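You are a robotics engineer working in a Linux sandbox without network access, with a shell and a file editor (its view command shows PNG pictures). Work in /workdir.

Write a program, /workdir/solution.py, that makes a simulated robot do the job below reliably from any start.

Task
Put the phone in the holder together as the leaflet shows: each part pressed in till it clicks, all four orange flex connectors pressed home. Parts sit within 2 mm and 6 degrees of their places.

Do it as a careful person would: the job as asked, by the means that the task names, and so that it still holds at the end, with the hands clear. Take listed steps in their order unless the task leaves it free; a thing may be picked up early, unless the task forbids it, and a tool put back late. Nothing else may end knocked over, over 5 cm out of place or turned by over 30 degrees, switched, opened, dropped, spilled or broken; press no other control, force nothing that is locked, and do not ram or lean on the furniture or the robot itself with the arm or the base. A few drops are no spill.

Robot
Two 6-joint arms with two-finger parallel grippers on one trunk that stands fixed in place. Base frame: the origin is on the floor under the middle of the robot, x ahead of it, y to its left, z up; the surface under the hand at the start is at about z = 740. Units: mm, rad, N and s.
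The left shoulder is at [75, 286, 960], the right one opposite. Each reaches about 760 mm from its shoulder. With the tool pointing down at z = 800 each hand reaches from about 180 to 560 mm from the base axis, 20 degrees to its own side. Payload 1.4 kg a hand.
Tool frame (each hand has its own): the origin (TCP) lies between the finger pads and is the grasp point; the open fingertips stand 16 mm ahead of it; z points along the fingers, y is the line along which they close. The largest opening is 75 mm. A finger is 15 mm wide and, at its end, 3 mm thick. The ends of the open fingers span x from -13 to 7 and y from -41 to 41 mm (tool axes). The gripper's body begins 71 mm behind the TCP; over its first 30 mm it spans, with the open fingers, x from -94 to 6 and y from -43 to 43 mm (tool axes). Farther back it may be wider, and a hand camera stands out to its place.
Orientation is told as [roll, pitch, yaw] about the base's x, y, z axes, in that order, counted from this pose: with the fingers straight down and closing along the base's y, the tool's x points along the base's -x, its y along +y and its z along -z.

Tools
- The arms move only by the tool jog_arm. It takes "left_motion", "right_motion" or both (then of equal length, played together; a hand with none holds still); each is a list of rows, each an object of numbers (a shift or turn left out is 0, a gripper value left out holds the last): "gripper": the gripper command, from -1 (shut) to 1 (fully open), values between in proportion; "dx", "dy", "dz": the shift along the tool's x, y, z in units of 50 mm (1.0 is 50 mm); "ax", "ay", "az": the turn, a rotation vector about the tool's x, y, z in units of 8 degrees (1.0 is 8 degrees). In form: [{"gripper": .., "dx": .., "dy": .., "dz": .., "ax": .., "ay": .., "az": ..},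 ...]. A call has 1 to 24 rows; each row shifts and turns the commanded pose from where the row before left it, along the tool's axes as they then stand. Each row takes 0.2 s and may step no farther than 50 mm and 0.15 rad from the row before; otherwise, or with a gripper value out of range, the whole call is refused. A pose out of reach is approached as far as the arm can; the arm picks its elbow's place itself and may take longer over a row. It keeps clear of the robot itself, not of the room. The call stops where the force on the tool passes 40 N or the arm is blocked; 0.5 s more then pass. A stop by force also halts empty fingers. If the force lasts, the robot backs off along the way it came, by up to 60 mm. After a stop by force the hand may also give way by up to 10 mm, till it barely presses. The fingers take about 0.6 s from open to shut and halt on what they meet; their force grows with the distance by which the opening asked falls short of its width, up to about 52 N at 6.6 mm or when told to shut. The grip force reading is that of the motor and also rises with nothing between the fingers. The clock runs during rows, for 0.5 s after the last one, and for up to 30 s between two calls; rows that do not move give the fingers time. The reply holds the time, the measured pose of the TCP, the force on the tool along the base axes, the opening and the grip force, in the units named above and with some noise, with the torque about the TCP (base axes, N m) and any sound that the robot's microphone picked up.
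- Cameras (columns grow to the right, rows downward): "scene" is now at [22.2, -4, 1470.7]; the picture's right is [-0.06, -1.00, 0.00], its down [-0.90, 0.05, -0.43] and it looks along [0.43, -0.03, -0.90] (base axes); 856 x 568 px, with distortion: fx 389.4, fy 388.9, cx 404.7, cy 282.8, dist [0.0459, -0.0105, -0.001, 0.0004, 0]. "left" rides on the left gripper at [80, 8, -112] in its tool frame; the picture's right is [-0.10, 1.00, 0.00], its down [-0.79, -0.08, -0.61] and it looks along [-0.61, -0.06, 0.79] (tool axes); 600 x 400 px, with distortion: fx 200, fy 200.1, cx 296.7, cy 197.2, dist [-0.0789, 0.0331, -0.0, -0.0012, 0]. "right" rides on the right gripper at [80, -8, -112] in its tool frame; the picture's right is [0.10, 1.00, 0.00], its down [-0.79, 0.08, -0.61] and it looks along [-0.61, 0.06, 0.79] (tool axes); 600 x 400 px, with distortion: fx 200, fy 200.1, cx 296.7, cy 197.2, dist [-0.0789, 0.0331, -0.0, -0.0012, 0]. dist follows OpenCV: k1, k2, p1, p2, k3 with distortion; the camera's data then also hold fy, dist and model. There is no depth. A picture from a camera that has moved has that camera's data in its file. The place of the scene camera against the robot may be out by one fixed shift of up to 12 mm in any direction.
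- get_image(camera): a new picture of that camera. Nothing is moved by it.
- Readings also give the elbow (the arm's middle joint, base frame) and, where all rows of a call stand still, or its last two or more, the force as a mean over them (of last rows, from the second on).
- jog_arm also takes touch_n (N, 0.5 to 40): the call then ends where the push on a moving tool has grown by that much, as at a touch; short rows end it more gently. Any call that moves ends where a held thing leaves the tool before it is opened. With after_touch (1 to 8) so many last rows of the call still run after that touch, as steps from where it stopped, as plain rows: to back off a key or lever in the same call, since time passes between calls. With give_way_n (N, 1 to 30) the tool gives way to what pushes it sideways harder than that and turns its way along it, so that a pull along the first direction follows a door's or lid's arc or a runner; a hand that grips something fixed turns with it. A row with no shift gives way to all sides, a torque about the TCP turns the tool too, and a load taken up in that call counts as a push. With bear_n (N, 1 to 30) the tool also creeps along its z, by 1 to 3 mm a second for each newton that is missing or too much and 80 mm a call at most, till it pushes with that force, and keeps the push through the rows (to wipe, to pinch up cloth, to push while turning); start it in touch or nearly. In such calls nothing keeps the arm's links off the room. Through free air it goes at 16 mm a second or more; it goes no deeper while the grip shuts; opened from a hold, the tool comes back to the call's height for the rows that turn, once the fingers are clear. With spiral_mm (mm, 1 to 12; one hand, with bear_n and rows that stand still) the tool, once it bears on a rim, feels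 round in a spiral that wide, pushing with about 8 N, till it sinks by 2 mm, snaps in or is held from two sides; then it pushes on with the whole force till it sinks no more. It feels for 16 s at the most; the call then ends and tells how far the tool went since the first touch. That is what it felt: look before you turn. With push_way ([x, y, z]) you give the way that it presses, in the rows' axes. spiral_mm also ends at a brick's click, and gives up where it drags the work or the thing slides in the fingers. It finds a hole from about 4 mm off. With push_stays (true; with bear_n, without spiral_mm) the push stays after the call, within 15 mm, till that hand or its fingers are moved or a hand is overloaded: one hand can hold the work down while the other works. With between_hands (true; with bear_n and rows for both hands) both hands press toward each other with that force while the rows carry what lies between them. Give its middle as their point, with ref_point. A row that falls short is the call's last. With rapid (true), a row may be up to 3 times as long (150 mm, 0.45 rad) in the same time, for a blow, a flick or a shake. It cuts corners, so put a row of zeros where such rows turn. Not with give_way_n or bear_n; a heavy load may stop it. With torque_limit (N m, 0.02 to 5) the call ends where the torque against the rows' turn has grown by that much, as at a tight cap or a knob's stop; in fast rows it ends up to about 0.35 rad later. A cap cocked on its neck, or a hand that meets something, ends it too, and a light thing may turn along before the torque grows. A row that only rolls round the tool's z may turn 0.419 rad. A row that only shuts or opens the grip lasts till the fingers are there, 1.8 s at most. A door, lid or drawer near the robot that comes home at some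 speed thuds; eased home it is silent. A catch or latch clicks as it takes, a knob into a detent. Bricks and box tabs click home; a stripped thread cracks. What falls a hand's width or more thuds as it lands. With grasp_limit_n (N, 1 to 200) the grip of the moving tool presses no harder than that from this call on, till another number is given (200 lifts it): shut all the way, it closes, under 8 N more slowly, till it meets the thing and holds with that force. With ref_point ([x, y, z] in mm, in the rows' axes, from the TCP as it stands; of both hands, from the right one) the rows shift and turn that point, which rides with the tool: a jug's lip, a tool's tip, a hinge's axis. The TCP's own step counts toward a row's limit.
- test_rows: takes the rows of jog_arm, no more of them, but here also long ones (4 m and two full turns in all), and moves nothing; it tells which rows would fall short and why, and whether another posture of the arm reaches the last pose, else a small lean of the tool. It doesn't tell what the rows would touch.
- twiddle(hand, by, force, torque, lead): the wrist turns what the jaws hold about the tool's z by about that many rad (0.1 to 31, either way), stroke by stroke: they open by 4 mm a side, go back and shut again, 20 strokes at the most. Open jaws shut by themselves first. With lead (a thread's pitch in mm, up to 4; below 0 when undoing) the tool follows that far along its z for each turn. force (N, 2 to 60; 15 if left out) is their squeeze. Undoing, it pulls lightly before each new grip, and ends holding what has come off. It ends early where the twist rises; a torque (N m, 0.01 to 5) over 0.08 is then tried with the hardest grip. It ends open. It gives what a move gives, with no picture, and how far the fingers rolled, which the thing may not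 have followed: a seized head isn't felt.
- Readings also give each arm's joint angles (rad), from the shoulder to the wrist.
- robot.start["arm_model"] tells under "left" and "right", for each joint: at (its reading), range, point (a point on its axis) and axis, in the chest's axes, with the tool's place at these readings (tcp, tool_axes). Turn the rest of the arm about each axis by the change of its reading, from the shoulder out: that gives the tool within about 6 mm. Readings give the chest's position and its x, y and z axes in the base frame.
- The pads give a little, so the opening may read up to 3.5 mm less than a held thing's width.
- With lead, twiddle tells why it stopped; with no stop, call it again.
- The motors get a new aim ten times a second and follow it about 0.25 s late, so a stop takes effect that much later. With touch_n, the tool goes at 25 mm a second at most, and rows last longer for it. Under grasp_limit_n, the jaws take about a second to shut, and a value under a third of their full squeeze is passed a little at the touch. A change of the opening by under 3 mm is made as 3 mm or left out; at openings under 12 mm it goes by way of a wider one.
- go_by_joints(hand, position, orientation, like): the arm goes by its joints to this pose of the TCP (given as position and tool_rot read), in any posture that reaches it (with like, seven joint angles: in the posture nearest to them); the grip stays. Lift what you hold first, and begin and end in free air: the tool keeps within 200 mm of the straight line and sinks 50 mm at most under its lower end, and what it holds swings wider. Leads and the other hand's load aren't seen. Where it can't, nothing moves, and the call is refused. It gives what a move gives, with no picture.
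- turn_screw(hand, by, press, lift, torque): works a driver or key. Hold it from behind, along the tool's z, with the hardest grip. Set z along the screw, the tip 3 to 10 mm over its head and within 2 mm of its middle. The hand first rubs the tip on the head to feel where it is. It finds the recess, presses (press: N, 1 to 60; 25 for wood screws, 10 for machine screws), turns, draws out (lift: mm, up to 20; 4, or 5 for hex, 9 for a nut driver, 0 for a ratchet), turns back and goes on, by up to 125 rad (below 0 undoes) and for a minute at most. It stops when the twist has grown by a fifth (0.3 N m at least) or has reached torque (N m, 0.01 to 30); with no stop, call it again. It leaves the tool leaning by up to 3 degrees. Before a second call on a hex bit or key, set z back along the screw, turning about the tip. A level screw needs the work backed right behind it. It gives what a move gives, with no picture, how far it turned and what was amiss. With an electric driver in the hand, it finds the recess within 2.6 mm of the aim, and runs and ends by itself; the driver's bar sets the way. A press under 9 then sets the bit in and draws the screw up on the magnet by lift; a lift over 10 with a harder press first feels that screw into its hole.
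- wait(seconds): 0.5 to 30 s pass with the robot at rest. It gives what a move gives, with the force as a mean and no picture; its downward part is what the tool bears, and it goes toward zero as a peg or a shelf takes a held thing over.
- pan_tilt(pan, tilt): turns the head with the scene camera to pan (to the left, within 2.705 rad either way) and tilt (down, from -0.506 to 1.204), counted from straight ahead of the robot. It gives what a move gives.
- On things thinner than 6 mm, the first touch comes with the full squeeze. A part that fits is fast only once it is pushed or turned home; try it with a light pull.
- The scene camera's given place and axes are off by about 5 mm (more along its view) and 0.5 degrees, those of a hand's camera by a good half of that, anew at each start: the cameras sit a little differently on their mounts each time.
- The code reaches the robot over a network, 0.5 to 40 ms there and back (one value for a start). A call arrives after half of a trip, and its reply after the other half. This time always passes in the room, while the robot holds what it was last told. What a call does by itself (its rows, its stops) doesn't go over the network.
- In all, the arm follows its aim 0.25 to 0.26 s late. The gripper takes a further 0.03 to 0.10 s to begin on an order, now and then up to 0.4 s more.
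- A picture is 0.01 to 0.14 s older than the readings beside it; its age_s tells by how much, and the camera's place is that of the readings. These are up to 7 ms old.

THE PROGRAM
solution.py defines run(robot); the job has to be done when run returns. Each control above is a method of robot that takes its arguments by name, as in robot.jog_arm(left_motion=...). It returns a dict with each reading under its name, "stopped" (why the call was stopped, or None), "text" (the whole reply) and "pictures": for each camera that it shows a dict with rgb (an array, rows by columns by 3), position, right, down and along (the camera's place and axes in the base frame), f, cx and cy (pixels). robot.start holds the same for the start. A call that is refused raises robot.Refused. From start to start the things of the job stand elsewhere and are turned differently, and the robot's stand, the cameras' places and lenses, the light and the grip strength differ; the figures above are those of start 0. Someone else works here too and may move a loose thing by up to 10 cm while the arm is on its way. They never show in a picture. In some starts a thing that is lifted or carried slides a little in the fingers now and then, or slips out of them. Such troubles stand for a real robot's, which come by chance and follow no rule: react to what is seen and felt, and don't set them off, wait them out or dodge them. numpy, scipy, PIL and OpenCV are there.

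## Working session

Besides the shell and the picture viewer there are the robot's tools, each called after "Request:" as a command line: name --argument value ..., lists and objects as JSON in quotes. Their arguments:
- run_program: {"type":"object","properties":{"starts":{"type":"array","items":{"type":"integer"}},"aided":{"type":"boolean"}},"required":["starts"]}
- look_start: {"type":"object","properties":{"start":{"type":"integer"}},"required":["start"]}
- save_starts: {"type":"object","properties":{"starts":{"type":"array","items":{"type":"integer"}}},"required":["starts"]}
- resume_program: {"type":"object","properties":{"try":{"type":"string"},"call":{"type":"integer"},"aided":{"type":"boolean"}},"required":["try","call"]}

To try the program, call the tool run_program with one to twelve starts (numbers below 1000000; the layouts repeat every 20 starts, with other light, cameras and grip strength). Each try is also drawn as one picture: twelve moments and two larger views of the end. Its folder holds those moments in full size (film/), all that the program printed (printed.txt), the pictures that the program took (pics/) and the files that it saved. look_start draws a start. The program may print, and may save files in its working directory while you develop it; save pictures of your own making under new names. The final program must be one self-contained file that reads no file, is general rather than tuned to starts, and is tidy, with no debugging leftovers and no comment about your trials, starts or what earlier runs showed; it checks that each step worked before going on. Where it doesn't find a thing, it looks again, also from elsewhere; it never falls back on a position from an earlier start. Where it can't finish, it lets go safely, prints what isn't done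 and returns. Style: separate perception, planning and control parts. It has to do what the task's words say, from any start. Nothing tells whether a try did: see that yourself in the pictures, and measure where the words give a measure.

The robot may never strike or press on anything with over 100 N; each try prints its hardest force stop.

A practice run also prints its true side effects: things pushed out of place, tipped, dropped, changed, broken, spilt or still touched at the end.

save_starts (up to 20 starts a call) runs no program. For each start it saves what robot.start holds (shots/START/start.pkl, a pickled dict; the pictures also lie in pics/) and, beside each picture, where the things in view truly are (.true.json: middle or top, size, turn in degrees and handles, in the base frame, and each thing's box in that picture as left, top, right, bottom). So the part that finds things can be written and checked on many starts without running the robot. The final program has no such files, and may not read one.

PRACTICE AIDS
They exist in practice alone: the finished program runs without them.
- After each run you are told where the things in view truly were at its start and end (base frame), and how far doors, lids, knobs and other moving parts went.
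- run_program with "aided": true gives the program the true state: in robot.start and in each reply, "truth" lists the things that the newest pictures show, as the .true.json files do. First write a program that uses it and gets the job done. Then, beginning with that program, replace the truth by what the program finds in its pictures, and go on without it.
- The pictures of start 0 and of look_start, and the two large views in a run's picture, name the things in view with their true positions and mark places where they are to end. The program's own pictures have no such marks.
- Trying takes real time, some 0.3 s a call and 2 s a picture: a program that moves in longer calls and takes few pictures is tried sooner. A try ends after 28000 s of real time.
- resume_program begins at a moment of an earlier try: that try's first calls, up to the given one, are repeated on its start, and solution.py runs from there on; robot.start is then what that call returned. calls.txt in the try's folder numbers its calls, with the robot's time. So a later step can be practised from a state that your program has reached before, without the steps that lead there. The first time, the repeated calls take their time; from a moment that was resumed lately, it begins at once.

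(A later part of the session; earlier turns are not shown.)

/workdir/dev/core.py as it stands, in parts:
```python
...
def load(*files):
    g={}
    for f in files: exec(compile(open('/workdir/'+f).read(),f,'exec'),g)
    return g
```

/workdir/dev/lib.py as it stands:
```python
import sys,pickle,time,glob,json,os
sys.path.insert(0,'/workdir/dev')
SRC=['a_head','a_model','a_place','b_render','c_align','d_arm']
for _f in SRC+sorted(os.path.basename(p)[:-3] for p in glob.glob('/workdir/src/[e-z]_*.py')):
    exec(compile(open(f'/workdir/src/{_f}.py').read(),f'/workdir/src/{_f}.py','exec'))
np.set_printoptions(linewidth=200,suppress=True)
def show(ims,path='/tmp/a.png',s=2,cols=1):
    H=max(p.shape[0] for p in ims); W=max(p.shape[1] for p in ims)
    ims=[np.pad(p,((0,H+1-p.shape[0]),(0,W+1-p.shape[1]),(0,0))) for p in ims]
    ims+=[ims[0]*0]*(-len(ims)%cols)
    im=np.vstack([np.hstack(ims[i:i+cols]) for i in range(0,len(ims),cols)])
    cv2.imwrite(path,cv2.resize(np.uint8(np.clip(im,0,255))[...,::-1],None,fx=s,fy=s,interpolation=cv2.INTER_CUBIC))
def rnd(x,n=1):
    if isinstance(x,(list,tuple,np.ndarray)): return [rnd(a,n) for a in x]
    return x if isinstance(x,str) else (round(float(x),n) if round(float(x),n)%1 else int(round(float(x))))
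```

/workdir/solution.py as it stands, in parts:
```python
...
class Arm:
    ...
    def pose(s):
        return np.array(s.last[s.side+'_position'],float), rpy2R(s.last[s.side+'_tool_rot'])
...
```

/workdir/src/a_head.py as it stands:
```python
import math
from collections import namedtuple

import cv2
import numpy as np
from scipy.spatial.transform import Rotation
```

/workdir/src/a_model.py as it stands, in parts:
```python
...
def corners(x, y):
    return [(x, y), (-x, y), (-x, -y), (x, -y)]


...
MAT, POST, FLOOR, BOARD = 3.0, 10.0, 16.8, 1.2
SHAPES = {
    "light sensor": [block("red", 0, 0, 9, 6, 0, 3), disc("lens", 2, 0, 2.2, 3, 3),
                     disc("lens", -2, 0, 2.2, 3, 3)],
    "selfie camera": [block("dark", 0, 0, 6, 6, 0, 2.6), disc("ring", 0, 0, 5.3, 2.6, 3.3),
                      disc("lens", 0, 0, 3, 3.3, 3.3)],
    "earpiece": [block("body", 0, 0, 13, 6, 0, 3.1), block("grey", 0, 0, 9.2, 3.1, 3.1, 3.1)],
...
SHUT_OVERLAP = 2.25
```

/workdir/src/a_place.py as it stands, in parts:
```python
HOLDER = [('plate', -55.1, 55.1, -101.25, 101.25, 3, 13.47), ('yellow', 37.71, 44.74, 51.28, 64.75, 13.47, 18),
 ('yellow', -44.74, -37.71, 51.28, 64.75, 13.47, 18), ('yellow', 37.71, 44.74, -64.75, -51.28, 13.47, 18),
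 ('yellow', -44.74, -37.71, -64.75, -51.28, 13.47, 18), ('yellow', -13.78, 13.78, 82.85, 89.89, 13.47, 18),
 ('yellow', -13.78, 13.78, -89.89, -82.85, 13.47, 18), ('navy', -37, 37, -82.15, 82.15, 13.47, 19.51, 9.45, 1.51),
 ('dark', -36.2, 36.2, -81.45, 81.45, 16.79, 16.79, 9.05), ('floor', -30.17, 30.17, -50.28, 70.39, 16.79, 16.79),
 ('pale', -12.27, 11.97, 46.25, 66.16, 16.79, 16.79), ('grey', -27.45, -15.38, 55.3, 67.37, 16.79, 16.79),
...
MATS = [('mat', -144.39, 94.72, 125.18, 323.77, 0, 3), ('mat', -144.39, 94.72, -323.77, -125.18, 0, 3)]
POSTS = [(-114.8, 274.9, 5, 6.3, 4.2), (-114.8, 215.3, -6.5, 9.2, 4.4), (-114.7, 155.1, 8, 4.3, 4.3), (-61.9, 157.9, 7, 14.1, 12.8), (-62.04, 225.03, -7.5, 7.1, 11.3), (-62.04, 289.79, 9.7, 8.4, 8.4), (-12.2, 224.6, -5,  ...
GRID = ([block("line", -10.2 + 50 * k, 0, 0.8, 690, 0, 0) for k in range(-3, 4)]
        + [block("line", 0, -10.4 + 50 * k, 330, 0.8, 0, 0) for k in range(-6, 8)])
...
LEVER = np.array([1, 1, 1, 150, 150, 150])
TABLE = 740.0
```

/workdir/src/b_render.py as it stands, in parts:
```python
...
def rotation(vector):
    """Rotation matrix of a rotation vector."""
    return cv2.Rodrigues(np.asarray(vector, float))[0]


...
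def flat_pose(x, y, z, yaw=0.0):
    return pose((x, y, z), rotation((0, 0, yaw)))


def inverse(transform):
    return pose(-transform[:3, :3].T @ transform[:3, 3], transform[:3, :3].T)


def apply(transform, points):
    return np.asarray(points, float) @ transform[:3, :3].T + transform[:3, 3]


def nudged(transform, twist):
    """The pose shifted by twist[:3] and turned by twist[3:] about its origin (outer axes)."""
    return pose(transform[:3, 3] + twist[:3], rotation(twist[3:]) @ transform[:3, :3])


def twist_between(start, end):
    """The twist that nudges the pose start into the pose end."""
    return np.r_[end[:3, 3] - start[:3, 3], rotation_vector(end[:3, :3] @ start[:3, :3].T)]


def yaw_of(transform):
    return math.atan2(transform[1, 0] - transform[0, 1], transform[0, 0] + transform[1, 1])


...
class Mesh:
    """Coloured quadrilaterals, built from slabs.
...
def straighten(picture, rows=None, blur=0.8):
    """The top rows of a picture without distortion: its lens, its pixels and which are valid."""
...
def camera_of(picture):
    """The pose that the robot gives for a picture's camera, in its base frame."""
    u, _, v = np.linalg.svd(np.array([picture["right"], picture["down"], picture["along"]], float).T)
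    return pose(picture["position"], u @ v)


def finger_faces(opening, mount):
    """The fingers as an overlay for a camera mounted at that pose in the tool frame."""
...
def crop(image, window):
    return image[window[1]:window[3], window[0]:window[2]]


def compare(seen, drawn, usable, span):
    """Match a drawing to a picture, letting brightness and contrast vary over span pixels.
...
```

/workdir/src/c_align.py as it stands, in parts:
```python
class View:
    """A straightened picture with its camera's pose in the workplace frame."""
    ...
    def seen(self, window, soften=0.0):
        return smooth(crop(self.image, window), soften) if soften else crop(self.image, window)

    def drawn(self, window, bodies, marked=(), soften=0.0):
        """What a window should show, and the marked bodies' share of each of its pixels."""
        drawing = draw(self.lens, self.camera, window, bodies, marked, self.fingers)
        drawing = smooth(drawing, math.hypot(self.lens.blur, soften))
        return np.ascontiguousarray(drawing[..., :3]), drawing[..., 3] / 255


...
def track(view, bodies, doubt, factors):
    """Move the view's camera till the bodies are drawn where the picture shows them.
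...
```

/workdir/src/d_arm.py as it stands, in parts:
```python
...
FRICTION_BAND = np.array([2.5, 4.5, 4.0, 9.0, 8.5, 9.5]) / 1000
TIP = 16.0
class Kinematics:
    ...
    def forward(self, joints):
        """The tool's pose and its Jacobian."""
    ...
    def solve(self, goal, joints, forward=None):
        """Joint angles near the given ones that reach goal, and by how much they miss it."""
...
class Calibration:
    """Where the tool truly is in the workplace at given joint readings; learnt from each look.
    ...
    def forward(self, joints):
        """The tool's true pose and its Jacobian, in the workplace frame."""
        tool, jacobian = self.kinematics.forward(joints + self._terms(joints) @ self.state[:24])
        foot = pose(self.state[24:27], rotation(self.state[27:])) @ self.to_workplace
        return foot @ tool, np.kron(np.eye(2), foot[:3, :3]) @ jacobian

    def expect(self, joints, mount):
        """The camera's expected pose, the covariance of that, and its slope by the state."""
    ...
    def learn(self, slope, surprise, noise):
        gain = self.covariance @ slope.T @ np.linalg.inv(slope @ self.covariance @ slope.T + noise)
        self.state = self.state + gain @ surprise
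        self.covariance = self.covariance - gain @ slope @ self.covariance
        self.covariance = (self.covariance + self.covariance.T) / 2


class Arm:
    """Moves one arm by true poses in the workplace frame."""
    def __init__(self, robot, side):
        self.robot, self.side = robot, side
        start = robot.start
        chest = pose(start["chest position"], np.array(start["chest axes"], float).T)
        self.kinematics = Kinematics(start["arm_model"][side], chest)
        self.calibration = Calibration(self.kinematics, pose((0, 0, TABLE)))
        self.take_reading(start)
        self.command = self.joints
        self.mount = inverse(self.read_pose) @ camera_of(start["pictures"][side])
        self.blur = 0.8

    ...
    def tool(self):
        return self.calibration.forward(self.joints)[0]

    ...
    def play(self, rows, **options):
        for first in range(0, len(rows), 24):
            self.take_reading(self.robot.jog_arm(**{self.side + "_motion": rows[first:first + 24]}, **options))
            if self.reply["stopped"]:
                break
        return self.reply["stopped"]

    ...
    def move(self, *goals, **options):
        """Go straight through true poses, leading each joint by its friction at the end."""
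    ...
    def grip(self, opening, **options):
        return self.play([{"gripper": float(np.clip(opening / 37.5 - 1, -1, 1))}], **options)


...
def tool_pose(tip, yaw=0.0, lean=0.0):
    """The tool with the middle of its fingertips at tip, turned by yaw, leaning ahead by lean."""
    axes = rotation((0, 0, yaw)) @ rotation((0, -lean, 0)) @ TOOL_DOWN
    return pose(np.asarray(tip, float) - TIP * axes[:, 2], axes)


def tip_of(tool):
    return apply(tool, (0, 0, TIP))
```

```bash
cd /workdir && cat > src/e_world.py <<'E'
# ---------------------------------------------------------------------------
# Perception: the workplace as known so far
# ---------------------------------------------------------------------------

USABLE_ROWS = 224
FLAPS = {"display connector": (4.4, 30.7, 19.5, 0, 16), "fingerprint connector": (-10.1, 30.7, 19.5, 0, 6),
         "port connector": (-0.2, -48.8, 20.2, math.pi, 10)}


class Part:
    def __init__(self, name):
        self.name, self.mesh = name, Mesh(SHAPES[name])
        low, high = self.mesh.quads.min((0, 1)), self.mesh.quads.max((0, 1))
        self.size = high - low
        self.box = np.array([(x, y, z) for x, y in corners(*high[:2]) for z in (low[2], high[2])])
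        self.pose = None


class World:
    def __init__(self):
        posts = [("mat", apply(flat_pose(x, y, 0, math.radians(turn)), np.c_[corners(a / 2, b / 2), [0] * 4])[:, :2],
                  MAT, POST) for x, y, turn, a, b in POSTS]
        self.fixed = Body(Mesh(HOLDER + MATS + GRID + posts), pose())
        self.parts = {name: Part(name) for name in SHAPES}
        self.flaps = {name: math.radians(120) for name in FLAPS}
        self.flap_meshes = {name: Mesh([("orange", -w / 2, w / 2, 0, 11.3, -0.3, -0.1),
                                        ("black", 1 - w / 2, w / 2 - 1, 6.8, 8.2, -1.3, -0.3)])
                            for name, (*_, w) in FLAPS.items()}

    def bodies(self, without=None):
        flaps = [Body(self.flap_meshes[name], flat_pose(*FLAPS[name][:4]) @ pose(axes=rotation((angle, 0, 0))))
                 for name, angle in self.flaps.items()]
        return [self.fixed] + flaps + [Body(part.mesh, part.pose) for part in self.parts.values()
                                       if part.pose is not None and part is not without]


def snapshot(arm):
    """A view from the hand's camera, at the pose that the arm's calibration expects."""
    picture = arm.robot.get_image(camera=arm.side)["pictures"][arm.side]
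    arm.read_pose = camera_of(picture) @ inverse(arm.given_mount)
    arm.joints = arm.kinematics.solve(arm.read_pose, arm.joints)[0]
    view = View(*straighten(picture, USABLE_ROWS, arm.blur), arm.tool @ arm.mount,
                finger_faces(arm.opening or -SHUT_OVERLAP, arm.mount))
    view.opening = arm.opening or -SHUT_OVERLAP
    return view


def look(arm, world, view=None):
    """Take a picture, find the camera's true pose in it, and teach that to the arm."""
    view = view or snapshot(arm)
    expected, doubt, slope = arm.calibration.expect(arm.joints, arm.mount)
    rough = np.sqrt(np.diag(doubt)[:3].max()) > 4
    information = track(view, world.bodies(), 4 * doubt, (8, 4, 2, 1) if rough else (4, 2, 1))
    noise = 2 * np.linalg.inv(information + np.diag(LEVER ** 2) * 1e-4) + np.diag((0.03 / LEVER) ** 2)
    view.surprise = twist_between(expected, view.camera)
    arm.calibration.learn(slope, view.surprise, noise)
    return view


def fit_mount(arm, views, bodies):
    """Find how the camera sits on the hand, and its blur, from the fingers in these views."""
    window = (176, 152, 424, 212)
    for soften, rounds in ((3.0, 4), (1.2, 3), (0.0, 5)):
        def residuals(twist):
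            for view in views:
                view.fingers = finger_faces(view.opening, nudged(arm.given_mount, twist))
                yield view.seen(window, soften), view.drawn(window, bodies, soften=soften)[0], crop(view.valid, window), 5 + 2 * soften
        twist = fit(lambda twist: list(residuals(twist)), twist_between(arm.given_mount, arm.mount),
                    (0.4 + soften / 3) / LEVER, np.r_[[2.5] * 3, [0.004] * 3], rounds, np.zeros(6))[0]
        arm.mount = nudged(arm.given_mount, twist)

    def misfit(blur):
        for view in views:
            view.lens.blur = blur
        return sum((compare(*pair)[0] ** 2).sum() for pair in residuals(twist))
    arm.blur = min(np.arange(0.4, 2.0, 0.1), key=misfit)


FLAT = np.eye(6)[[0, 1, 5]]


def fit_part(world, part, views, basis=FLAT, spread=(2, 2, 0.1), softenings=(1.5, 0.0)):
    """Refine a part's pose along the twists in basis (its own axes); returns their covariance."""
    start, others = part.pose, world.bodies(part)
    reach = np.linalg.norm(part.size) / 2
    steps = 0.3 / (np.linalg.norm(basis[:, :3], axis=1) + reach * np.linalg.norm(basis[:, 3:], axis=1))
    values = np.zeros(len(basis))

    def posed(values):
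        return start @ nudged(pose(), values @ basis)

    for soften in softenings:
        frames = []
        for view in views:
            window = view.window(apply(posed(values), part.box), 6 + 2 * soften)
            if window:
                frames.append((view, window, view.seen(window, soften)))

        def residuals(values):
            return [(seen, view.drawn(window, others, [Body(part.mesh, posed(values))], soften)[0],
                     crop(view.valid, window), 4 + 2 * soften) for view, window, seen in frames]
        values, covariance = fit(residuals, values, steps * (1 + soften), spread, 5, np.zeros(len(basis)))
    part.pose = posed(values)
    return covariance
E
sed -i 's/        self.mount = inverse(self.read_pose) @ camera_of(start\["pictures"\]\[side\])/        self.mount = self.given_mount = inverse(self.read_pose) @ camera_of(start["pictures"][side])/' src/d_arm.py
cat > dev/xbase.py <<'E'
import pickle
LOG=[]; PICS=[]
def f1(a,n=1): return np.round(np.asarray(a,float),n).tolist()
class Spy:
    """dev wrapper: records calls"""
    def __init__(s,r): s.r=r; s.start=r.start; s.Refused=r.Refused; s.truth={t['name']:t for t in r.start.get('truth',[])}
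    def __getattr__(s,n):
        def call(**kw):
            out=getattr(s.r,n)(**kw)
            for t in out.get('truth') or []: s.truth[t['name']]=t
            LOG.append((n,kw,{k:v for k,v in out.items() if k!='pictures'}))
            if n=='get_image': s.pic=out['pictures'][kw['camera']]
            else:
                extra=[l for l in out['text'].split('\n') if not l.startswith(('clock','left_','right_','chest','head','truth'))]
                if extra: print('   >>',' | '.join(extra)[:400])
            return out
        return call
def setup6(robot,origin,sides=('left',)):
    W=World(); A={s:Arm(robot,s) for s in('left','right')}
    for s,a in A.items():
        a.calibration=Calibration(a.kinematics,pose((*origin,TABLE)))
        a.move(tool_pose((300-origin[0],(330 if s=='left' else -330)-origin[1],200)))
    for s in sides:
        a=A[s]; sg=1 if s=='left' else -1
        a.move(tool_pose((-60,40*sg,120)),rest=2); v=snapshot(a); fit_mount(a,[v],[]); v.camera=a.tool@a.mount; look(a,W,v); print('first',f1(v.surprise*LEVER))
        a.move(tool_pose((-135,20*sg,60)),rest=2,opening=75); v1=look(a,W); a.grip(16); a.play([{}]); v2=look(a,W)
        fit_mount(a,[v1,v2],W.bodies()); print('mount',f1(twist_between(a.given_mount,a.mount)*LEVER,2),a.blur)
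        if s!=sides[-1]: a.move(tool_pose((-100,250*sg,150)))
    return W,A
def see(a,W,tag,held=None):
    v=snapshot(a)
    if held: held[0].pose=a.tool@held[1]
    look(a,W,v)
    if held: held[0].pose=a.tool@held[1]
    PICS.append(dict(tag=tag,side=a.side,pic=a.robot.pic,camera=v.camera,mount=a.mount,opening=v.opening,blur=a.blur,joints=a.joints,parts={n:p.pose for n,p in W.parts.items()},truth=dict(a.robot.truth)))
    return v
def truth_pose(robot,name,origin):
    t=robot.truth[name]; return flat_pose(t['centre'][0]-origin[0],t['centre'][1]-origin[1],t['foot_top_z'][0]-740,math.radians(t['yaw']+90))
def settle(a,goal,tol=0.3,n=8):
    for k in range(n):
        e=twist_between(a.tool,goal); et=tip_of(goal)-tip_of(a.tool)
        if np.linalg.norm(et)<tol and np.abs(e[3:]).max()<0.015: break
        J=a.calibration.forward(a.joints)[1]; J[:3]+=np.cross(J[3:].T,TIP*a.tool[:3,2]).T
        dq=np.linalg.solve(J,np.r_[et,e[3:]])
        if np.abs(e[3:]).max()<0.015: dq=np.r_[np.linalg.solve(J[:3,:3],et),0,0,0]
        lead=a.command-a.joints
        want=np.where(np.abs(dq)>0.0004,np.sign(dq)*np.maximum(FRICTION_BAND*0.5,np.sign(dq)*lead)+dq,lead*0.5)
        a.run([a.joints+want],rest=0)
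    print('   settle',k,f1(tip_of(goal)-tip_of(a.tool),2),f1(twist_between(a.tool,goal)[3:]*1000,0))
def state(a,tag): print(tag,'tip',f1(tip_of(a.tool),2),'F',f1(a.force),'w',a.opening,a.reply[a.side+'_gripper_force'])
def desc(p): return f1(p[:3,3],2),round(math.degrees(yaw_of(p)),1)
E
cat > dev/e8.py <<'E'
def run(robot):
    robot=Spy(robot); O=(376,150)
    try:
        W,A=setup6(robot,O); a=A['left']
        for n,p in W.parts.items():
            if n in robot.truth: p.pose=truth_pose(robot,n,O)
        for name,seat,off in (('light sensor',(-19,75.75),(0,0)),('selfie camera',(0,75.75),(1.0,0)),('earpiece',(20.1,75.75),(0,-1.2))):
            p=W.parts[name]; w=p.size[1]; print('=====',name)
            def over(P,h): return tool_pose(apply(P,(0,0,h)),yaw_of(P))
            a.move(over(p.pose,50),over(p.pose,15),opening=w+8,rest=2)
            v=see(a,W,'pre'); fit_part(W,p,[v]); print('part',desc(p.pose),'truth',desc(truth_pose(robot,name,O)))
            a.move(over(p.pose,1.4),stride=10); settle(a,over(p.pose,1.4))
            v=see(a,W,'at'); fit_part(W,p,[v]); print('part',desc(p.pose)); state(a,'at')
            a.grip(0,grasp_limit_n=15); a.play([{}]); state(a,'shut')
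            v=see(a,W,'shut'); fit_part(W,p,[v]); hold=inverse(a.tool)@p.pose; print('part',desc(p.pose),'hold',f1(hold[:3,3],2))
            S=flat_pose(seat[0]+off[0],seat[1]+off[1],FLOOR)
            up=lambda P,h: pose((0,0,h))@P@inverse(hold)
            a.move(up(p.pose,45),up(S,30),up(S,8),rest=2); state(a,'above')
            v=see(a,W,'above',(p,hold)); fit_part(W,p,[v],np.eye(6)[:2],(1,1)); hold=inverse(a.tool)@p.pose; print('part',desc(p.pose),'hold',f1(hold[:3,3],2))
            a.move(up(S,3),stride=5); settle(a,up(S,3))
            v=see(a,W,'near',(p,hold)); print('part',desc(p.pose),'surprise',f1(v.surprise*LEVER,2)); state(a,'near')
            for k in range(9):
                a.run([a.command+np.linalg.solve(a.calibration.forward(a.joints)[1],[0,0,-1.0-0.25*k,0,0,0])],rest=0); state(a,'down')
            v=see(a,W,'down',(p,hold)); fit_part(W,p,[v],np.eye(6)[:2],(1,1)); print('part',desc(p.pose),'surprise',f1(v.surprise*LEVER,2)); state(a,'down')
            a.move(pose((0,0,0.3))@a.tool); a.grip(w+3.5); state(a,'open')
            a.move(pose((0,0,15))@a.tool,stride=10); a.grip(30); a.play([{}])
            v=see(a,W,'after'); p.pose=flat_pose(*p.pose[:2,3],FLOOR,0); fit_part(W,p,[v]); print('part',desc(p.pose),'seat',seat,robot.truth[name])
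            a.grip(0); a.move(over(p.pose,p.size[2]+2)); settle(a,over(p.pose,p.size[2]+2),0.5)
            for k in range(10):
                a.run([a.command+np.linalg.solve(a.calibration.forward(a.joints)[1],[0,0,-1.5,0,0,0])],rest=0); state(a,'press')
            v=see(a,W,'press'); state(a,'press')
            a.move(pose((0,0,15))@a.tool,stride=10,opening=30); a.play([{}])
            v=see(a,W,'after'); fit_part(W,p,[v]); print('part',desc(p.pose),'seat',seat,robot.truth[name])
            a.move(pose((0,0,25))@a.tool)
    finally:
        pickle.dump((LOG,PICS),open('log.pkl','wb'))
E
cat > mk.sh <<'E'
#!/bin/bash
cd /workdir; for f in src/a_head.py src/a_model.py src/a_place.py src/[b-z]_*.py "$@"; do cat $f; echo; echo; done > solution.py; python -m py_compile solution.py
E
chmod +x mk.sh; ./mk.sh dev/xbase.py dev/e8.py
```

```text
(no output)
```

Request:
run_program --starts '[6]' --aided true

```text
start 6: the program ran to its end; ended at 167 s after 205 calls; force stops 0; side effects: ph frame is still touched; picture: runs/010_start6/film.png
truly, at the start (base frame, mm): selfie camera middle [261.0, 305.0, 752.0], turned -82.0 degrees; earpiece middle [264.0, 396.0, 745.0], turned -96.0 degrees; light sensor middle [261.0, 425.0, 752.0], turned -85.0 degrees; logic board middle [421.0, 320.0, 751.0], turned -94.0 degrees; copper shield middle [312.0, 304.0, 751.0], turned -83.0 degrees; tin shield middle [331.0, 423.0, 744.0], turned -83.0 degrees; main camera middle [355.0, 318.0, 745.0], turned -89.0 degrees; wide-angle camera middle [364.0, 375.0, 752.0], turned -95.0 degrees; port board middle [264.0, -13.0, 752.0], turned -85.0 degrees; brass shield middle [306.0, -59.0, 744.0], turned -95.0 degrees; vibration motor middle [264.0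, -137.0, 752.0], turned -90.0 degrees; loudspeaker middle [360.0, -50.0, 745.0], turned -104.0 degrees; earphone jack middle [346.0, -134.0, 745.0], turned -82.0 degrees; pouch battery middle [418.0, -33.0, 752.0], turned -87.0 degrees; camera cover middle [434.0, 425.0, 750.0], turned -90.0 degrees; speaker cover middle [418.0, -137.0, 750.0], turned -94.0 degrees
truly, at the end (base frame, mm): selfie camera middle [380.0, 232.0, 797.0], turned -93.0 degrees; earpiece middle [285.0, 330.0, 745.0], turned 180.0 degrees; light sensor middle [361.0, 232.0, 797.0], turned -90.0 degrees; logic board middle [421.0, 320.0, 751.0], turned -94.0 degrees; copper shield middle [312.0, 304.0, 751.0], turned -83.0 degrees; tin shield middle [331.0, 423.0, 744.0], turned -83.0 degrees; main camera middle [355.0, 318.0, 745.0], turned -89.0 degrees; wide-angle camera middle [364.0, 375.0, 752.0], turned -95.0 degrees; port board middle [264.0, -13.0, 752.0], turned -85.0 degrees; brass shield middle [306.0, -59.0, 744.0], turned -95.0 degrees; vibration motor middle [264.0, -137.0, 752.0], turned -90.0 degrees; loudspeaker middle [360.0, -50.0, 745.0], turned -104.0 degrees; earphone jack middle [346.0, -134.0, 745.0], turned -82.0 degrees; pouch battery middle [418.0, -33.0, 752.0], turned -87.0 degrees; camera cover middle [434.0, 425.0, 750.0], turned -90.0 degrees; speaker cover middle [418.0, -137.0, 750.0], turned -94.0 degrees
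truly, parts that move: display connector turns from 0 (shut) to 125 (open) degrees: 120 at the start, 120 to 120 on the way, 120 at the end; fingerprint connector turns from 0 (shut) to 125 (open) degrees: 120 at the start, 120 to 120 on the way, 120 at the end
.269, -1.92]
part ([20.41, 73.47, 16.8], 0.7) seat (20.1, 75.75) {'name': 'earpiece', 'centre': [285.0, 330.0, 745.0], 'size': [6.0, 13.0, 3.0], 'yaw': 180.0, 'tilt': 0, 'foot_top_z': [743.0, 746.0]}
   >> left joints allow a turn about the tool's z of: [2.269, -1.92]
   >> left joints allow a turn about the tool's z of: [2.443, -1.745]
   >> left joints allow a turn about the tool's z of: [2.443, -1.745]
   >> left joints allow a turn about the tool's z of: [2.443, -1.745]
   >> left joints allow a turn about the tool's z of: [2.443, -1.745]
   >> left joints allow a turn about the tool's z of: [2.443, -1.92]
   >> left joints allow a turn about the tool's z of: [2.269, -1.92]
   settle 5 [-0.44, -0.01, -0.07] [1.0, 1.0, 3.0]
   >> left joints allow a turn about the tool's z of: [2.269, -1.92]
press tip [20.87, 73.11, 21.65] F [-0.3, 0.1, 1.5] w 0.0 0.1
   >> left joints allow a turn about the tool's z of: [2.269, -1.92]
press tip [20.46, 73.06, 20.92] F [-5.3, 0.1, 2.9] w 0.0 0.1
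   >> left joints allow a turn about the tool's z of: [2.269, -1.92]
press tip [20.5, 73.05, 20.56] F [-3.6, 0.4, 4.9] w 0.0 0.0
   >> left joints allow a turn about the tool's z of: [2.269, -1.92]
press tip [20.72, 73.24, 20.2] F [-3.5, 0.7, 8.6] w 0.0 0.0
   >> left joints allow a turn about the tool's z of: [2.269, -1.92]
press tip [20.65, 73.32, 19.93] F [-3.7, 0.5, 11.3] w 0.0 0.0
   >> left joints allow a turn about the tool's z of: [2.269, -1.92]
press tip [20.39, 73.11, 19.72] F [-2.5, 1.7, 12.9] w 0.0 0.1
   >> left joints allow a turn about the tool's z of: [2.443, -1.745]
press tip [20.33, 73.1, 19.36] F [-2.5, -0.4, 15.7] w 0.0 0.1
   >> left joints allow a turn about the tool's z of: [2.269, -1.92]
press tip [20.56, 73.31, 19.01] F [-2.0, 0.5, 18.9] w 0.0 0.1
   >> left joints allow a turn about the tool's z of: [2.269, -1.92]
press tip [20.39, 73.29, 18.79] F [-0.1, 0.6, 21.7] w 0.0 0.0
   >> left joints allow a turn about the tool's z of: [2.443, -1.745]
press tip [19.79, 72.88, 18.26] F [0.4, 0.7, 24.5] w 0.0 0.1
press tip [19.69, 72.8, 20.18] F [0.4, 0.7, 24.5] w 0.0 0.1
   >> left joints allow a turn about the tool's z of: [2.443, -1.745]
   >> left joints allow a turn about the tool's z of: [2.443, -1.745]
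part ([19.75, 73.56, 16.8], -0.2) seat (20.1, 75.75) {'name': 'earpiece', 'centre': [285.0, 330.0, 745.0], 'size': [6.0, 13.0, 3.0], 'yaw': 180.0, 'tilt': 0, 'foot_top_z': [743.0, 746.0]}
   >> left joints allow a turn about the tool's z of: [2.443, -1.745]
```

```bash
cd /workdir; grep -v "joints allow a turn about the tool's z of: \[[-0-9., ]*\]$" runs/010_start6/printed.txt | cut -c1-250 | head -100
```

```text
first [6.3, 5.1, 5.9, 2.9, 6.9, -2.4]
mount [-1.27, -2.95, 1.4, 0.2, -0.81, -0.53] 0.6
===== light sensor
part ([-114.71, 274.75, 10.0], 4.4) truth ([-115.0, 275.0, 10.0], 5.0)
   settle 7 [-0.0, -0.5, -0.31] [3.0, 0.0, -7.0]
part ([-114.47, 274.71, 10.0], 5.3)
at tip [-114.64, 274.91, 11.0] F [1.6, 1.0, -1.8] w 16.0 0.1
shut tip [-114.46, 274.77, 10.93] F [0.0, 0.0, -0.2] w 5.7 14.3
part ([-113.61, 275.02, 10.0], 3.8) hold [-1.5, -0.0, 16.86]
above tip [-21.72, 76.57, 26.14] F [0.2, -1.3, 2.4] w 5.7 13.6
part ([-20.08, 76.31, 24.27], -0.4) hold [-2.34, -0.04, 16.85]
   settle 7 [-0.98, -0.48, -0.57] [2.0, 9.0, 3.0]
part ([-17.37, 75.66, 20.41], -0.1) surprise [0.27, -0.38, -0.06, -0.08, -0.39, -0.02]
near tip [-19.72, 75.67, 21.25] F [6.3, -1.4, 6.1] w 5.7 13.8
down tip [-19.84, 75.88, 21.05] F [4.7, -2.2, 10.0] w 5.7 13.7
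down tip [-19.74, 76.02, 20.64] F [4.9, -2.1, 12.5] w 5.7 13.3
down tip [-19.83, 75.74, 20.35] F [1.1, -0.4, 14.9] w 5.7 13.5
down tip [-20.13, 75.6, 19.97] F [1.2, -1.2, 17.4] w 5.7 13.7
down tip [-20.04, 76.15, 19.32] F [-0.4, -0.6, 22.2] w 5.7 13.5
down tip [-22.36, 76.07, 18.12] F [0.6, 0.4, 25.9] w 5.7 14.5
down tip [-23.39, 76.83, 16.85] F [2.3, -0.9, 27.9] w 5.7 13.6
down tip [-24.58, 76.57, 15.11] F [3.6, -1.1, 30.5] w 5.7 13.6
down tip [-24.89, 76.93, 14.37] F [6.3, -1.2, 36.4] w 5.7 13.9
part ([-16.77, 75.58, 20.05], -0.0) surprise [2.55, -0.61, 4.9, -0.68, -3.0, 0.13]
down tip [-20.04, 75.66, 20.87] F [6.3, -1.2, 36.4] w 5.7 13.9
open tip [-14.79, 74.24, 27.9] F [0.1, -0.3, -0.5] w 8.7 0.1
part ([-18.61, 75.99, 16.8], 1.1) seat (-19, 75.75) {'name': 'light sensor', 'centre': [356.0, 226.0, 760.0], 'size': [6.0, 9.0, 3.0], 'yaw': -89.0, 'tilt': 0, 'foot_top_z': [758.0, 762.0]}
   settle 7 [0.81, 0.7, -1.53] [0.0, -6.0, 1.0]
press tip [-19.42, 75.54, 23.14] F [1.9, -1.4, 5.8] w 0.0 0.1
press tip [-19.48, 75.72, 22.67] F [1.7, -1.0, 8.8] w 0.0 0.1
press tip [-19.74, 75.26, 22.33] F [-1.3, 0.4, 12.5] w 0.0 0.1
   >> left joints allow a turn about the tool's z of: [2.443, -1.745] | heard: snap
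press tip [-19.86, 75.44, 21.48] F [0.0, -0.5, 13.2] w 0.0 0.0
press tip [-20.32, 75.41, 21.17] F [-1.9, -0.2, 18.7] w 0.0 0.0
press tip [-20.1, 76.1, 20.66] F [0.1, -0.2, 20.1] w 0.0 0.1
press tip [-20.26, 75.9, 20.29] F [-1.4, 0.7, 24.2] w 0.0 0.0
press tip [-20.9, 75.77, 19.87] F [-0.5, -0.3, 27.4] w 0.0 0.0
press tip [-22.48, 75.96, 19.23] F [-0.7, 0.7, 29.3] w 0.0 0.1
press tip [-23.43, 76.03, 17.81] F [0.0, 0.7, 30.4] w 0.0 0.0
press tip [-21.49, 76.17, 21.34] F [0.0, 0.7, 30.4] w 0.0 0.0
part ([-18.69, 75.58, 16.8], 1.1) seat (-19, 75.75) {'name': 'light sensor', 'centre': [357.0, 225.0, 759.0], 'size': [6.0, 9.0, 3.0], 'yaw': -89.0, 'tilt': 0, 'foot_top_z': [757.0, 760.0]}
===== selfie camera
part ([-114.72, 155.12, 10.0], 9.5) truth ([-115.0, 155.0, 10.0], 8.0)
   settle 3 [0.16, 0.09, -0.16] [-5.0, -6.0, 7.0]
part ([-114.78, 155.15, 10.0], 9.5)
at tip [-117.5, 155.27, 9.92] F [-0.3, 0.0, -0.4] w 15.2 0.1
shut tip [-117.53, 155.19, 9.92] F [-0.6, 0.4, 0.8] w 6.1 15.6
part ([-114.12, 155.73, 10.0], 9.4) hold [-3.36, 0.14, 15.86]
above tip [-3.46, 76.06, 24.58] F [-1.3, 0.4, 3.3] w 6.1 16.1
part ([-1.97, 76.52, 23.19], -0.1) hold [-3.25, 0.14, 15.86]
   settle 7 [1.51, -0.11, -1.39] [-6.0, -21.0, 5.0]
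part ([-1.4, 76.39, 21.09], -0.1) surprise [-0.13, 0.37, 0.28, 0.21, 0.36, 0.33]
near tip [-4.65, 76.28, 21.07] F [-4.8, 0.7, 9.0] w 6.1 15.9
down tip [-4.19, 76.8, 21.12] F [-5.4, 1.6, 9.2] w 6.1 15.6
down tip [-4.37, 77.21, 21.0] F [-3.1, 0.3, 13.9] w 6.1 15.3
down tip [-4.36, 77.3, 20.81] F [-2.8, -0.1, 14.0] w 6.1 16.0
down tip [-4.62, 77.18, 20.21] F [-2.5, 1.3, 18.3] w 6.1 15.7
down tip [-4.99, 76.78, 20.07] F [2.7, 0.1, 21.2] w 6.1 16.1
down tip [-5.53, 77.45, 19.14] F [1.2, 0.1, 26.3] w 6.1 16.0
down tip [-7.32, 77.53, 18.26] F [0.3, 0.8, 30.2] w 6.1 16.2
down tip [-8.22, 77.31, 16.97] F [4.0, -0.9, 31.6] w 6.1 15.6
down tip [-9.22, 77.97, 15.49] F [0.5, 0.2, 34.6] w 6.1 15.7
part ([-2.66, 76.47, 19.88], -0.1) surprise [3.6, -1.66, 3.68, 0.31, -1.29, -0.07]
down tip [-4.95, 76.34, 19.86] F [0.5, 0.2, 34.6] w 6.1 15.7
open tip [-1.24, 75.37, 26.84] F [0.6, -0.3, 0.0] w 9.9 0.0
part ([-1.61, 76.64, 16.8], -1.0) seat (0, 75.75) {'name': 'selfie camera', 'centre': [374.0, 227.0, 760.0], 'size': [6.0, 6.0, 3.0], 'yaw': -93.0, 'tilt': 1, 'foot_top_z': [758.0, 762.0]}
   settle 7 [-0.91, 0.18, -0.34] [2.0, 8.0, 1.0]
press tip [-0.67, 76.45, 22.07] F [5.1, -1.6, 5.3] w 0.0 0.1
press tip [-1.03, 76.44, 21.71] F [3.1, -0.1, 7.6] w 0.0 0.1
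press tip [-1.09, 76.52, 21.35] F [3.2, -0.9, 10.2] w 0.0 0.1
   >> left joints allow a turn about the tool's z of: [2.269, -1.92] | heard: snap
press tip [-0.72, 76.46, 20.38] F [0.8, 0.2, 10.4] w 0.0 0.2
press tip [-0.77, 76.45, 19.93] F [-1.9, -0.5, 15.9] w 0.0 0.1
press tip [-0.72, 76.66, 19.66] F [-1.0, -0.7, 18.5] w 0.0 0.0
press tip [-1.36, 76.54, 19.45] F [3.6, -0.8, 22.0] w 0.0 0.0
press tip [-1.44, 76.58, 19.08] F [1.0, -0.4, 24.1] w 0.0 0.1
press tip [-2.7, 76.9, 18.44] F [0.1, 0.7, 25.1] w 0.0 0.1
press tip [-3.51, 76.36, 18.18] F [3.4, 0.0, 27.6] w 0.0 0.0
press tip [-1.4, 75.5, 21.2] F [3.4, 0.0, 27.6] w 0.0 0.0
part ([0.06, 76.18, 16.8], -5.9) seat (0, 75.75) {'name': 'selfie camera', 'centre': [376.0, 226.0, 759.0], 'size': [6.0, 6.0, 3.0], 'yaw': -92.0, 'tilt': 0, 'foot_top_z': [757.0, 760.0]}
===== earpiece
part ([-113.18, 243.51, 3.0], -3.7) truth ([-91.0, 180.0, 3.0], -90.0)
   settle 7 [2.49, 1.12, -1.53] [5.0, -6.0, -4.0]
part ([-115.56, 242.83, 3.0], -4.1)
at tip [-119.44, 241.48, 4.29] F [2.0, -0.9, 4.0] w 14.8 0.0
shut tip [-117.65, 242.24, 4.27] F [1.5, -1.1, 3.6] w 0.0 38.2
part ([-116.86, 241.91, 3.0], -3.7) hold [-0.94, -0.16, 17.27]
above tip [17.99, 75.82, 26.41] F [-5.2, 0.6, 2.0] w 0.0 38.4
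part ([19.49, 74.15, 24.89], -0.6) hold [-2.36, -0.24, 17.26]
   settle 7 [-1.16, 0.17, -0.59] [-4.0, 1.0, 10.0]
part ([21.07, 74.46, 19.64], -0.4) surprise [-0.03, 0.32, -0.65, -0.28, -0.09, 0.34]
near tip [18.73, 74.71, 20.92] F [-3.7, 1.1, 0.2] w 0.0 38.8
down tip [19.1, 74.87, 20.81] F [0.1, -0.7, 1.9] w 0.0 39.0
down tip [18.49, 74.35, 19.87] F [-0.9, 0.2, 3.7] w 0.0 39.0
down tip [18.41, 74.05, 19.6] F [0.9, 0.2, 7.0] w 0.0 38.6
down tip [18.45, 74.66, 19.16] F [2.7, -0.2, 11.2] w 0.0 38.4
down tip [18.2, 74.26, 18.84] F [-0.2, -0.2, 12.4] w 0.0 38.8
down tip [18.25, 74.63, 18.12] F [3.6, -0.4, 17.7] w 0.0 38.0
down tip [18.1, 74.13, 17.81] F [1.3, 0.8, 22.0] w 0.0 38.0
down tip [16.6, 74.95, 16.59] F [1.3, -0.3, 26.9] w 0.0 38.2
```

View /workdir/runs/010_start6/film.png

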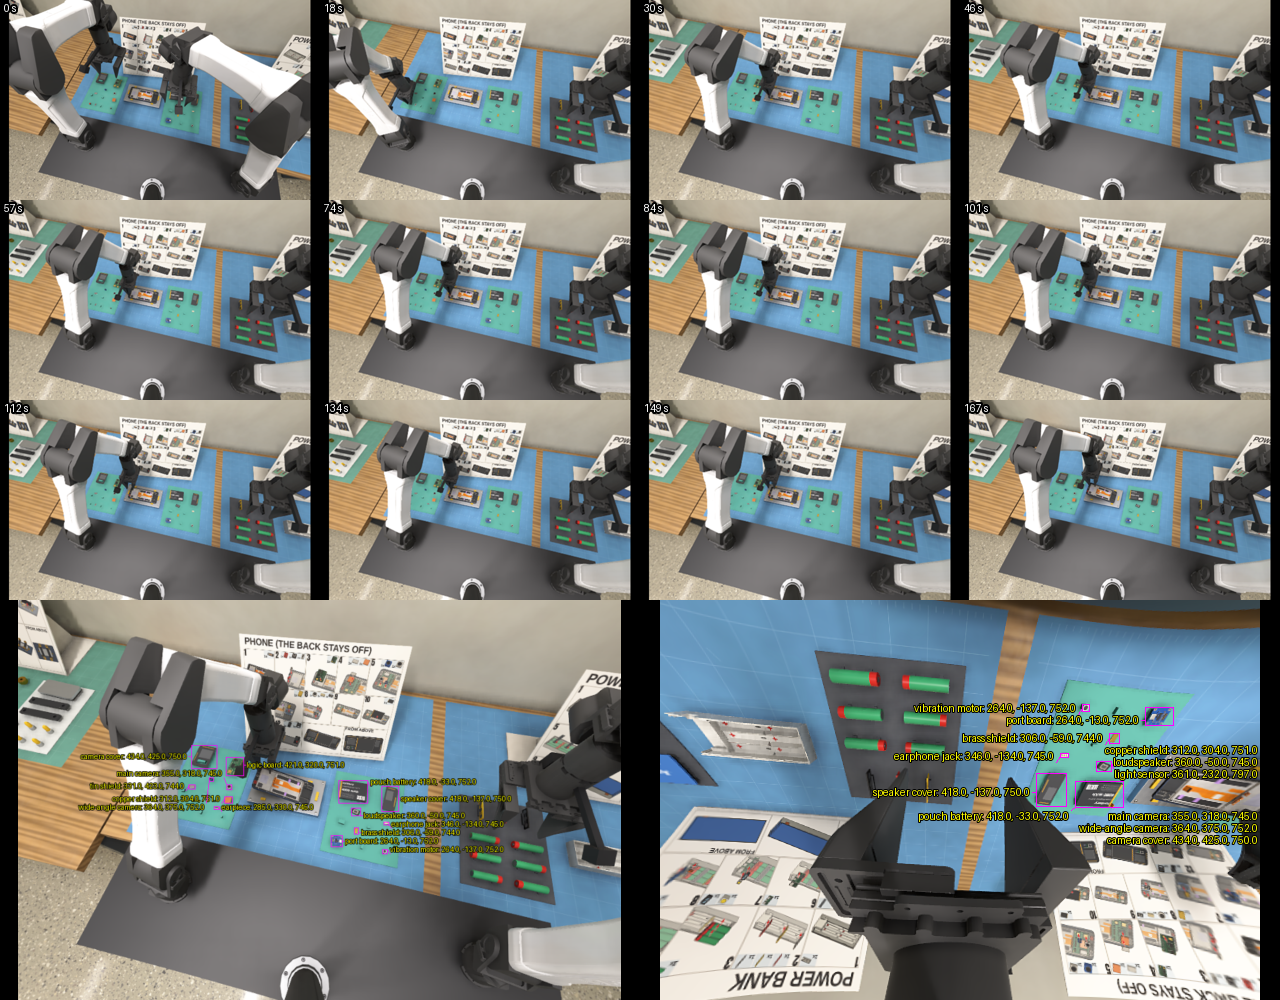

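```bash
cd /workdir/dev
sed -i "s/if not l.startswith(('clock','left_','right_','chest','head','truth'))/if not l.startswith(('clock','left_','right_','chest','head','truth','left joints','right joints'))/" xbase.py
cat >> lib.py <<'E'
def loadrun(r): return pickle.load(open(glob.glob(f'/workdir/runs/{r}*/log.pkl')[0],'rb'))
def view_of(P):
    v=View(*straighten(P['pic'],USABLE_ROWS,P['blur']),P['camera'],finger_faces(P['opening'],P['mount'])); v.opening=P['opening']; return v
def world_of(P):
    W=World()
    for n,p in P['parts'].items(): W.parts[n].pose=p
    return W
E
cat > s1.py <<'E'
from lib import *
LOG,PICS=loadrun(sys.argv[1]); ims=[]
a,b=int(sys.argv[2]),int(sys.argv[3]); h=int(sys.argv[4]) if len(sys.argv)>4 else 28
for P in PICS[a:b]:
    v=view_of(P); W=world_of(P); win=(298-h,165-h,298+h,165+h)
    ims.append(np.vstack([v.seen(win),v.drawn(win,W.bodies())[0]]))
print([P['tag'] for P in PICS[a:b]])
show(ims,s=1500/9/(2*h),cols=9)
E
python s1.py 010 0 18
```

```text
['pre', 'at', 'shut', 'above', 'near', 'down', 'after', 'press', 'after', 'pre', 'at', 'shut', 'above', 'near', 'down', 'after', 'press', 'after']
```

View /tmp/a.png

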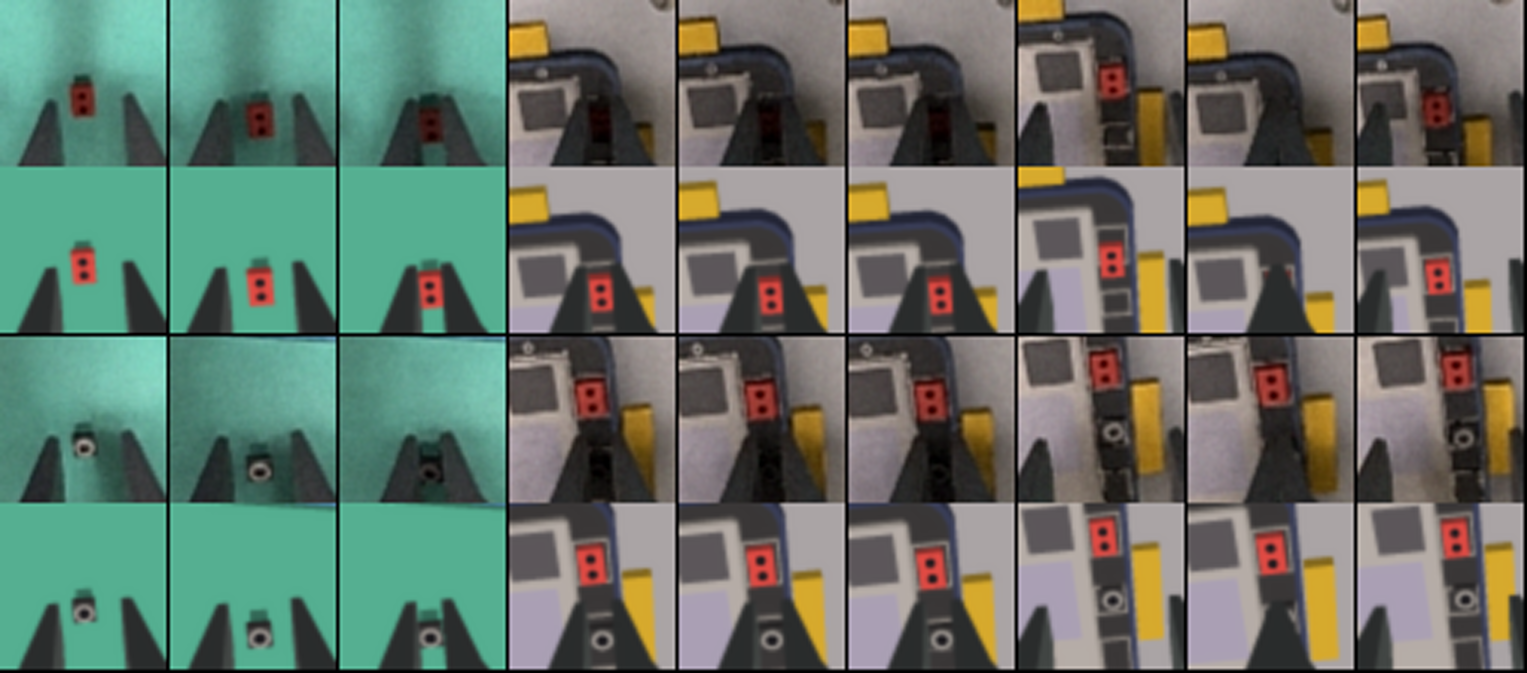

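```bash
cd /workdir
cat > dev/e9.py <<'E'
def run(robot):
    robot=Spy(robot); O=(376,150) if robot.start['left_position'][1]>200 else (376,0)
    side='left' if O[1] else 'right'
    try:
        W,A=setup6(robot,O,(side,)); a=A[side]; rng=np.random.default_rng(1)
        for lean,yaw in ((0,0),(0.25,0),(0,-1.57 if side=='left' else 1.57)):
            a.move(tool_pose((20,0,70),yaw,lean),tool_pose((20,0,45),yaw,lean),opening=75,rest=2); q0=a.command
            for k in range(16):
                a.run([q0+rng.uniform(-1,1,6)*[0.015,0.015,0.02,0.04,0.04,0.04]],rest=1)
                v=see(a,W,'r'); PICS[-1].update(reply={k:v for k,v in a.reply.items() if k!='pictures'},command=a.command); print(f1(v.surprise*LEVER))
    finally:
        pickle.dump((LOG,PICS),open('log.pkl','wb'))
E
./mk.sh dev/xbase.py dev/e9.py
```

```text
(no output)
```

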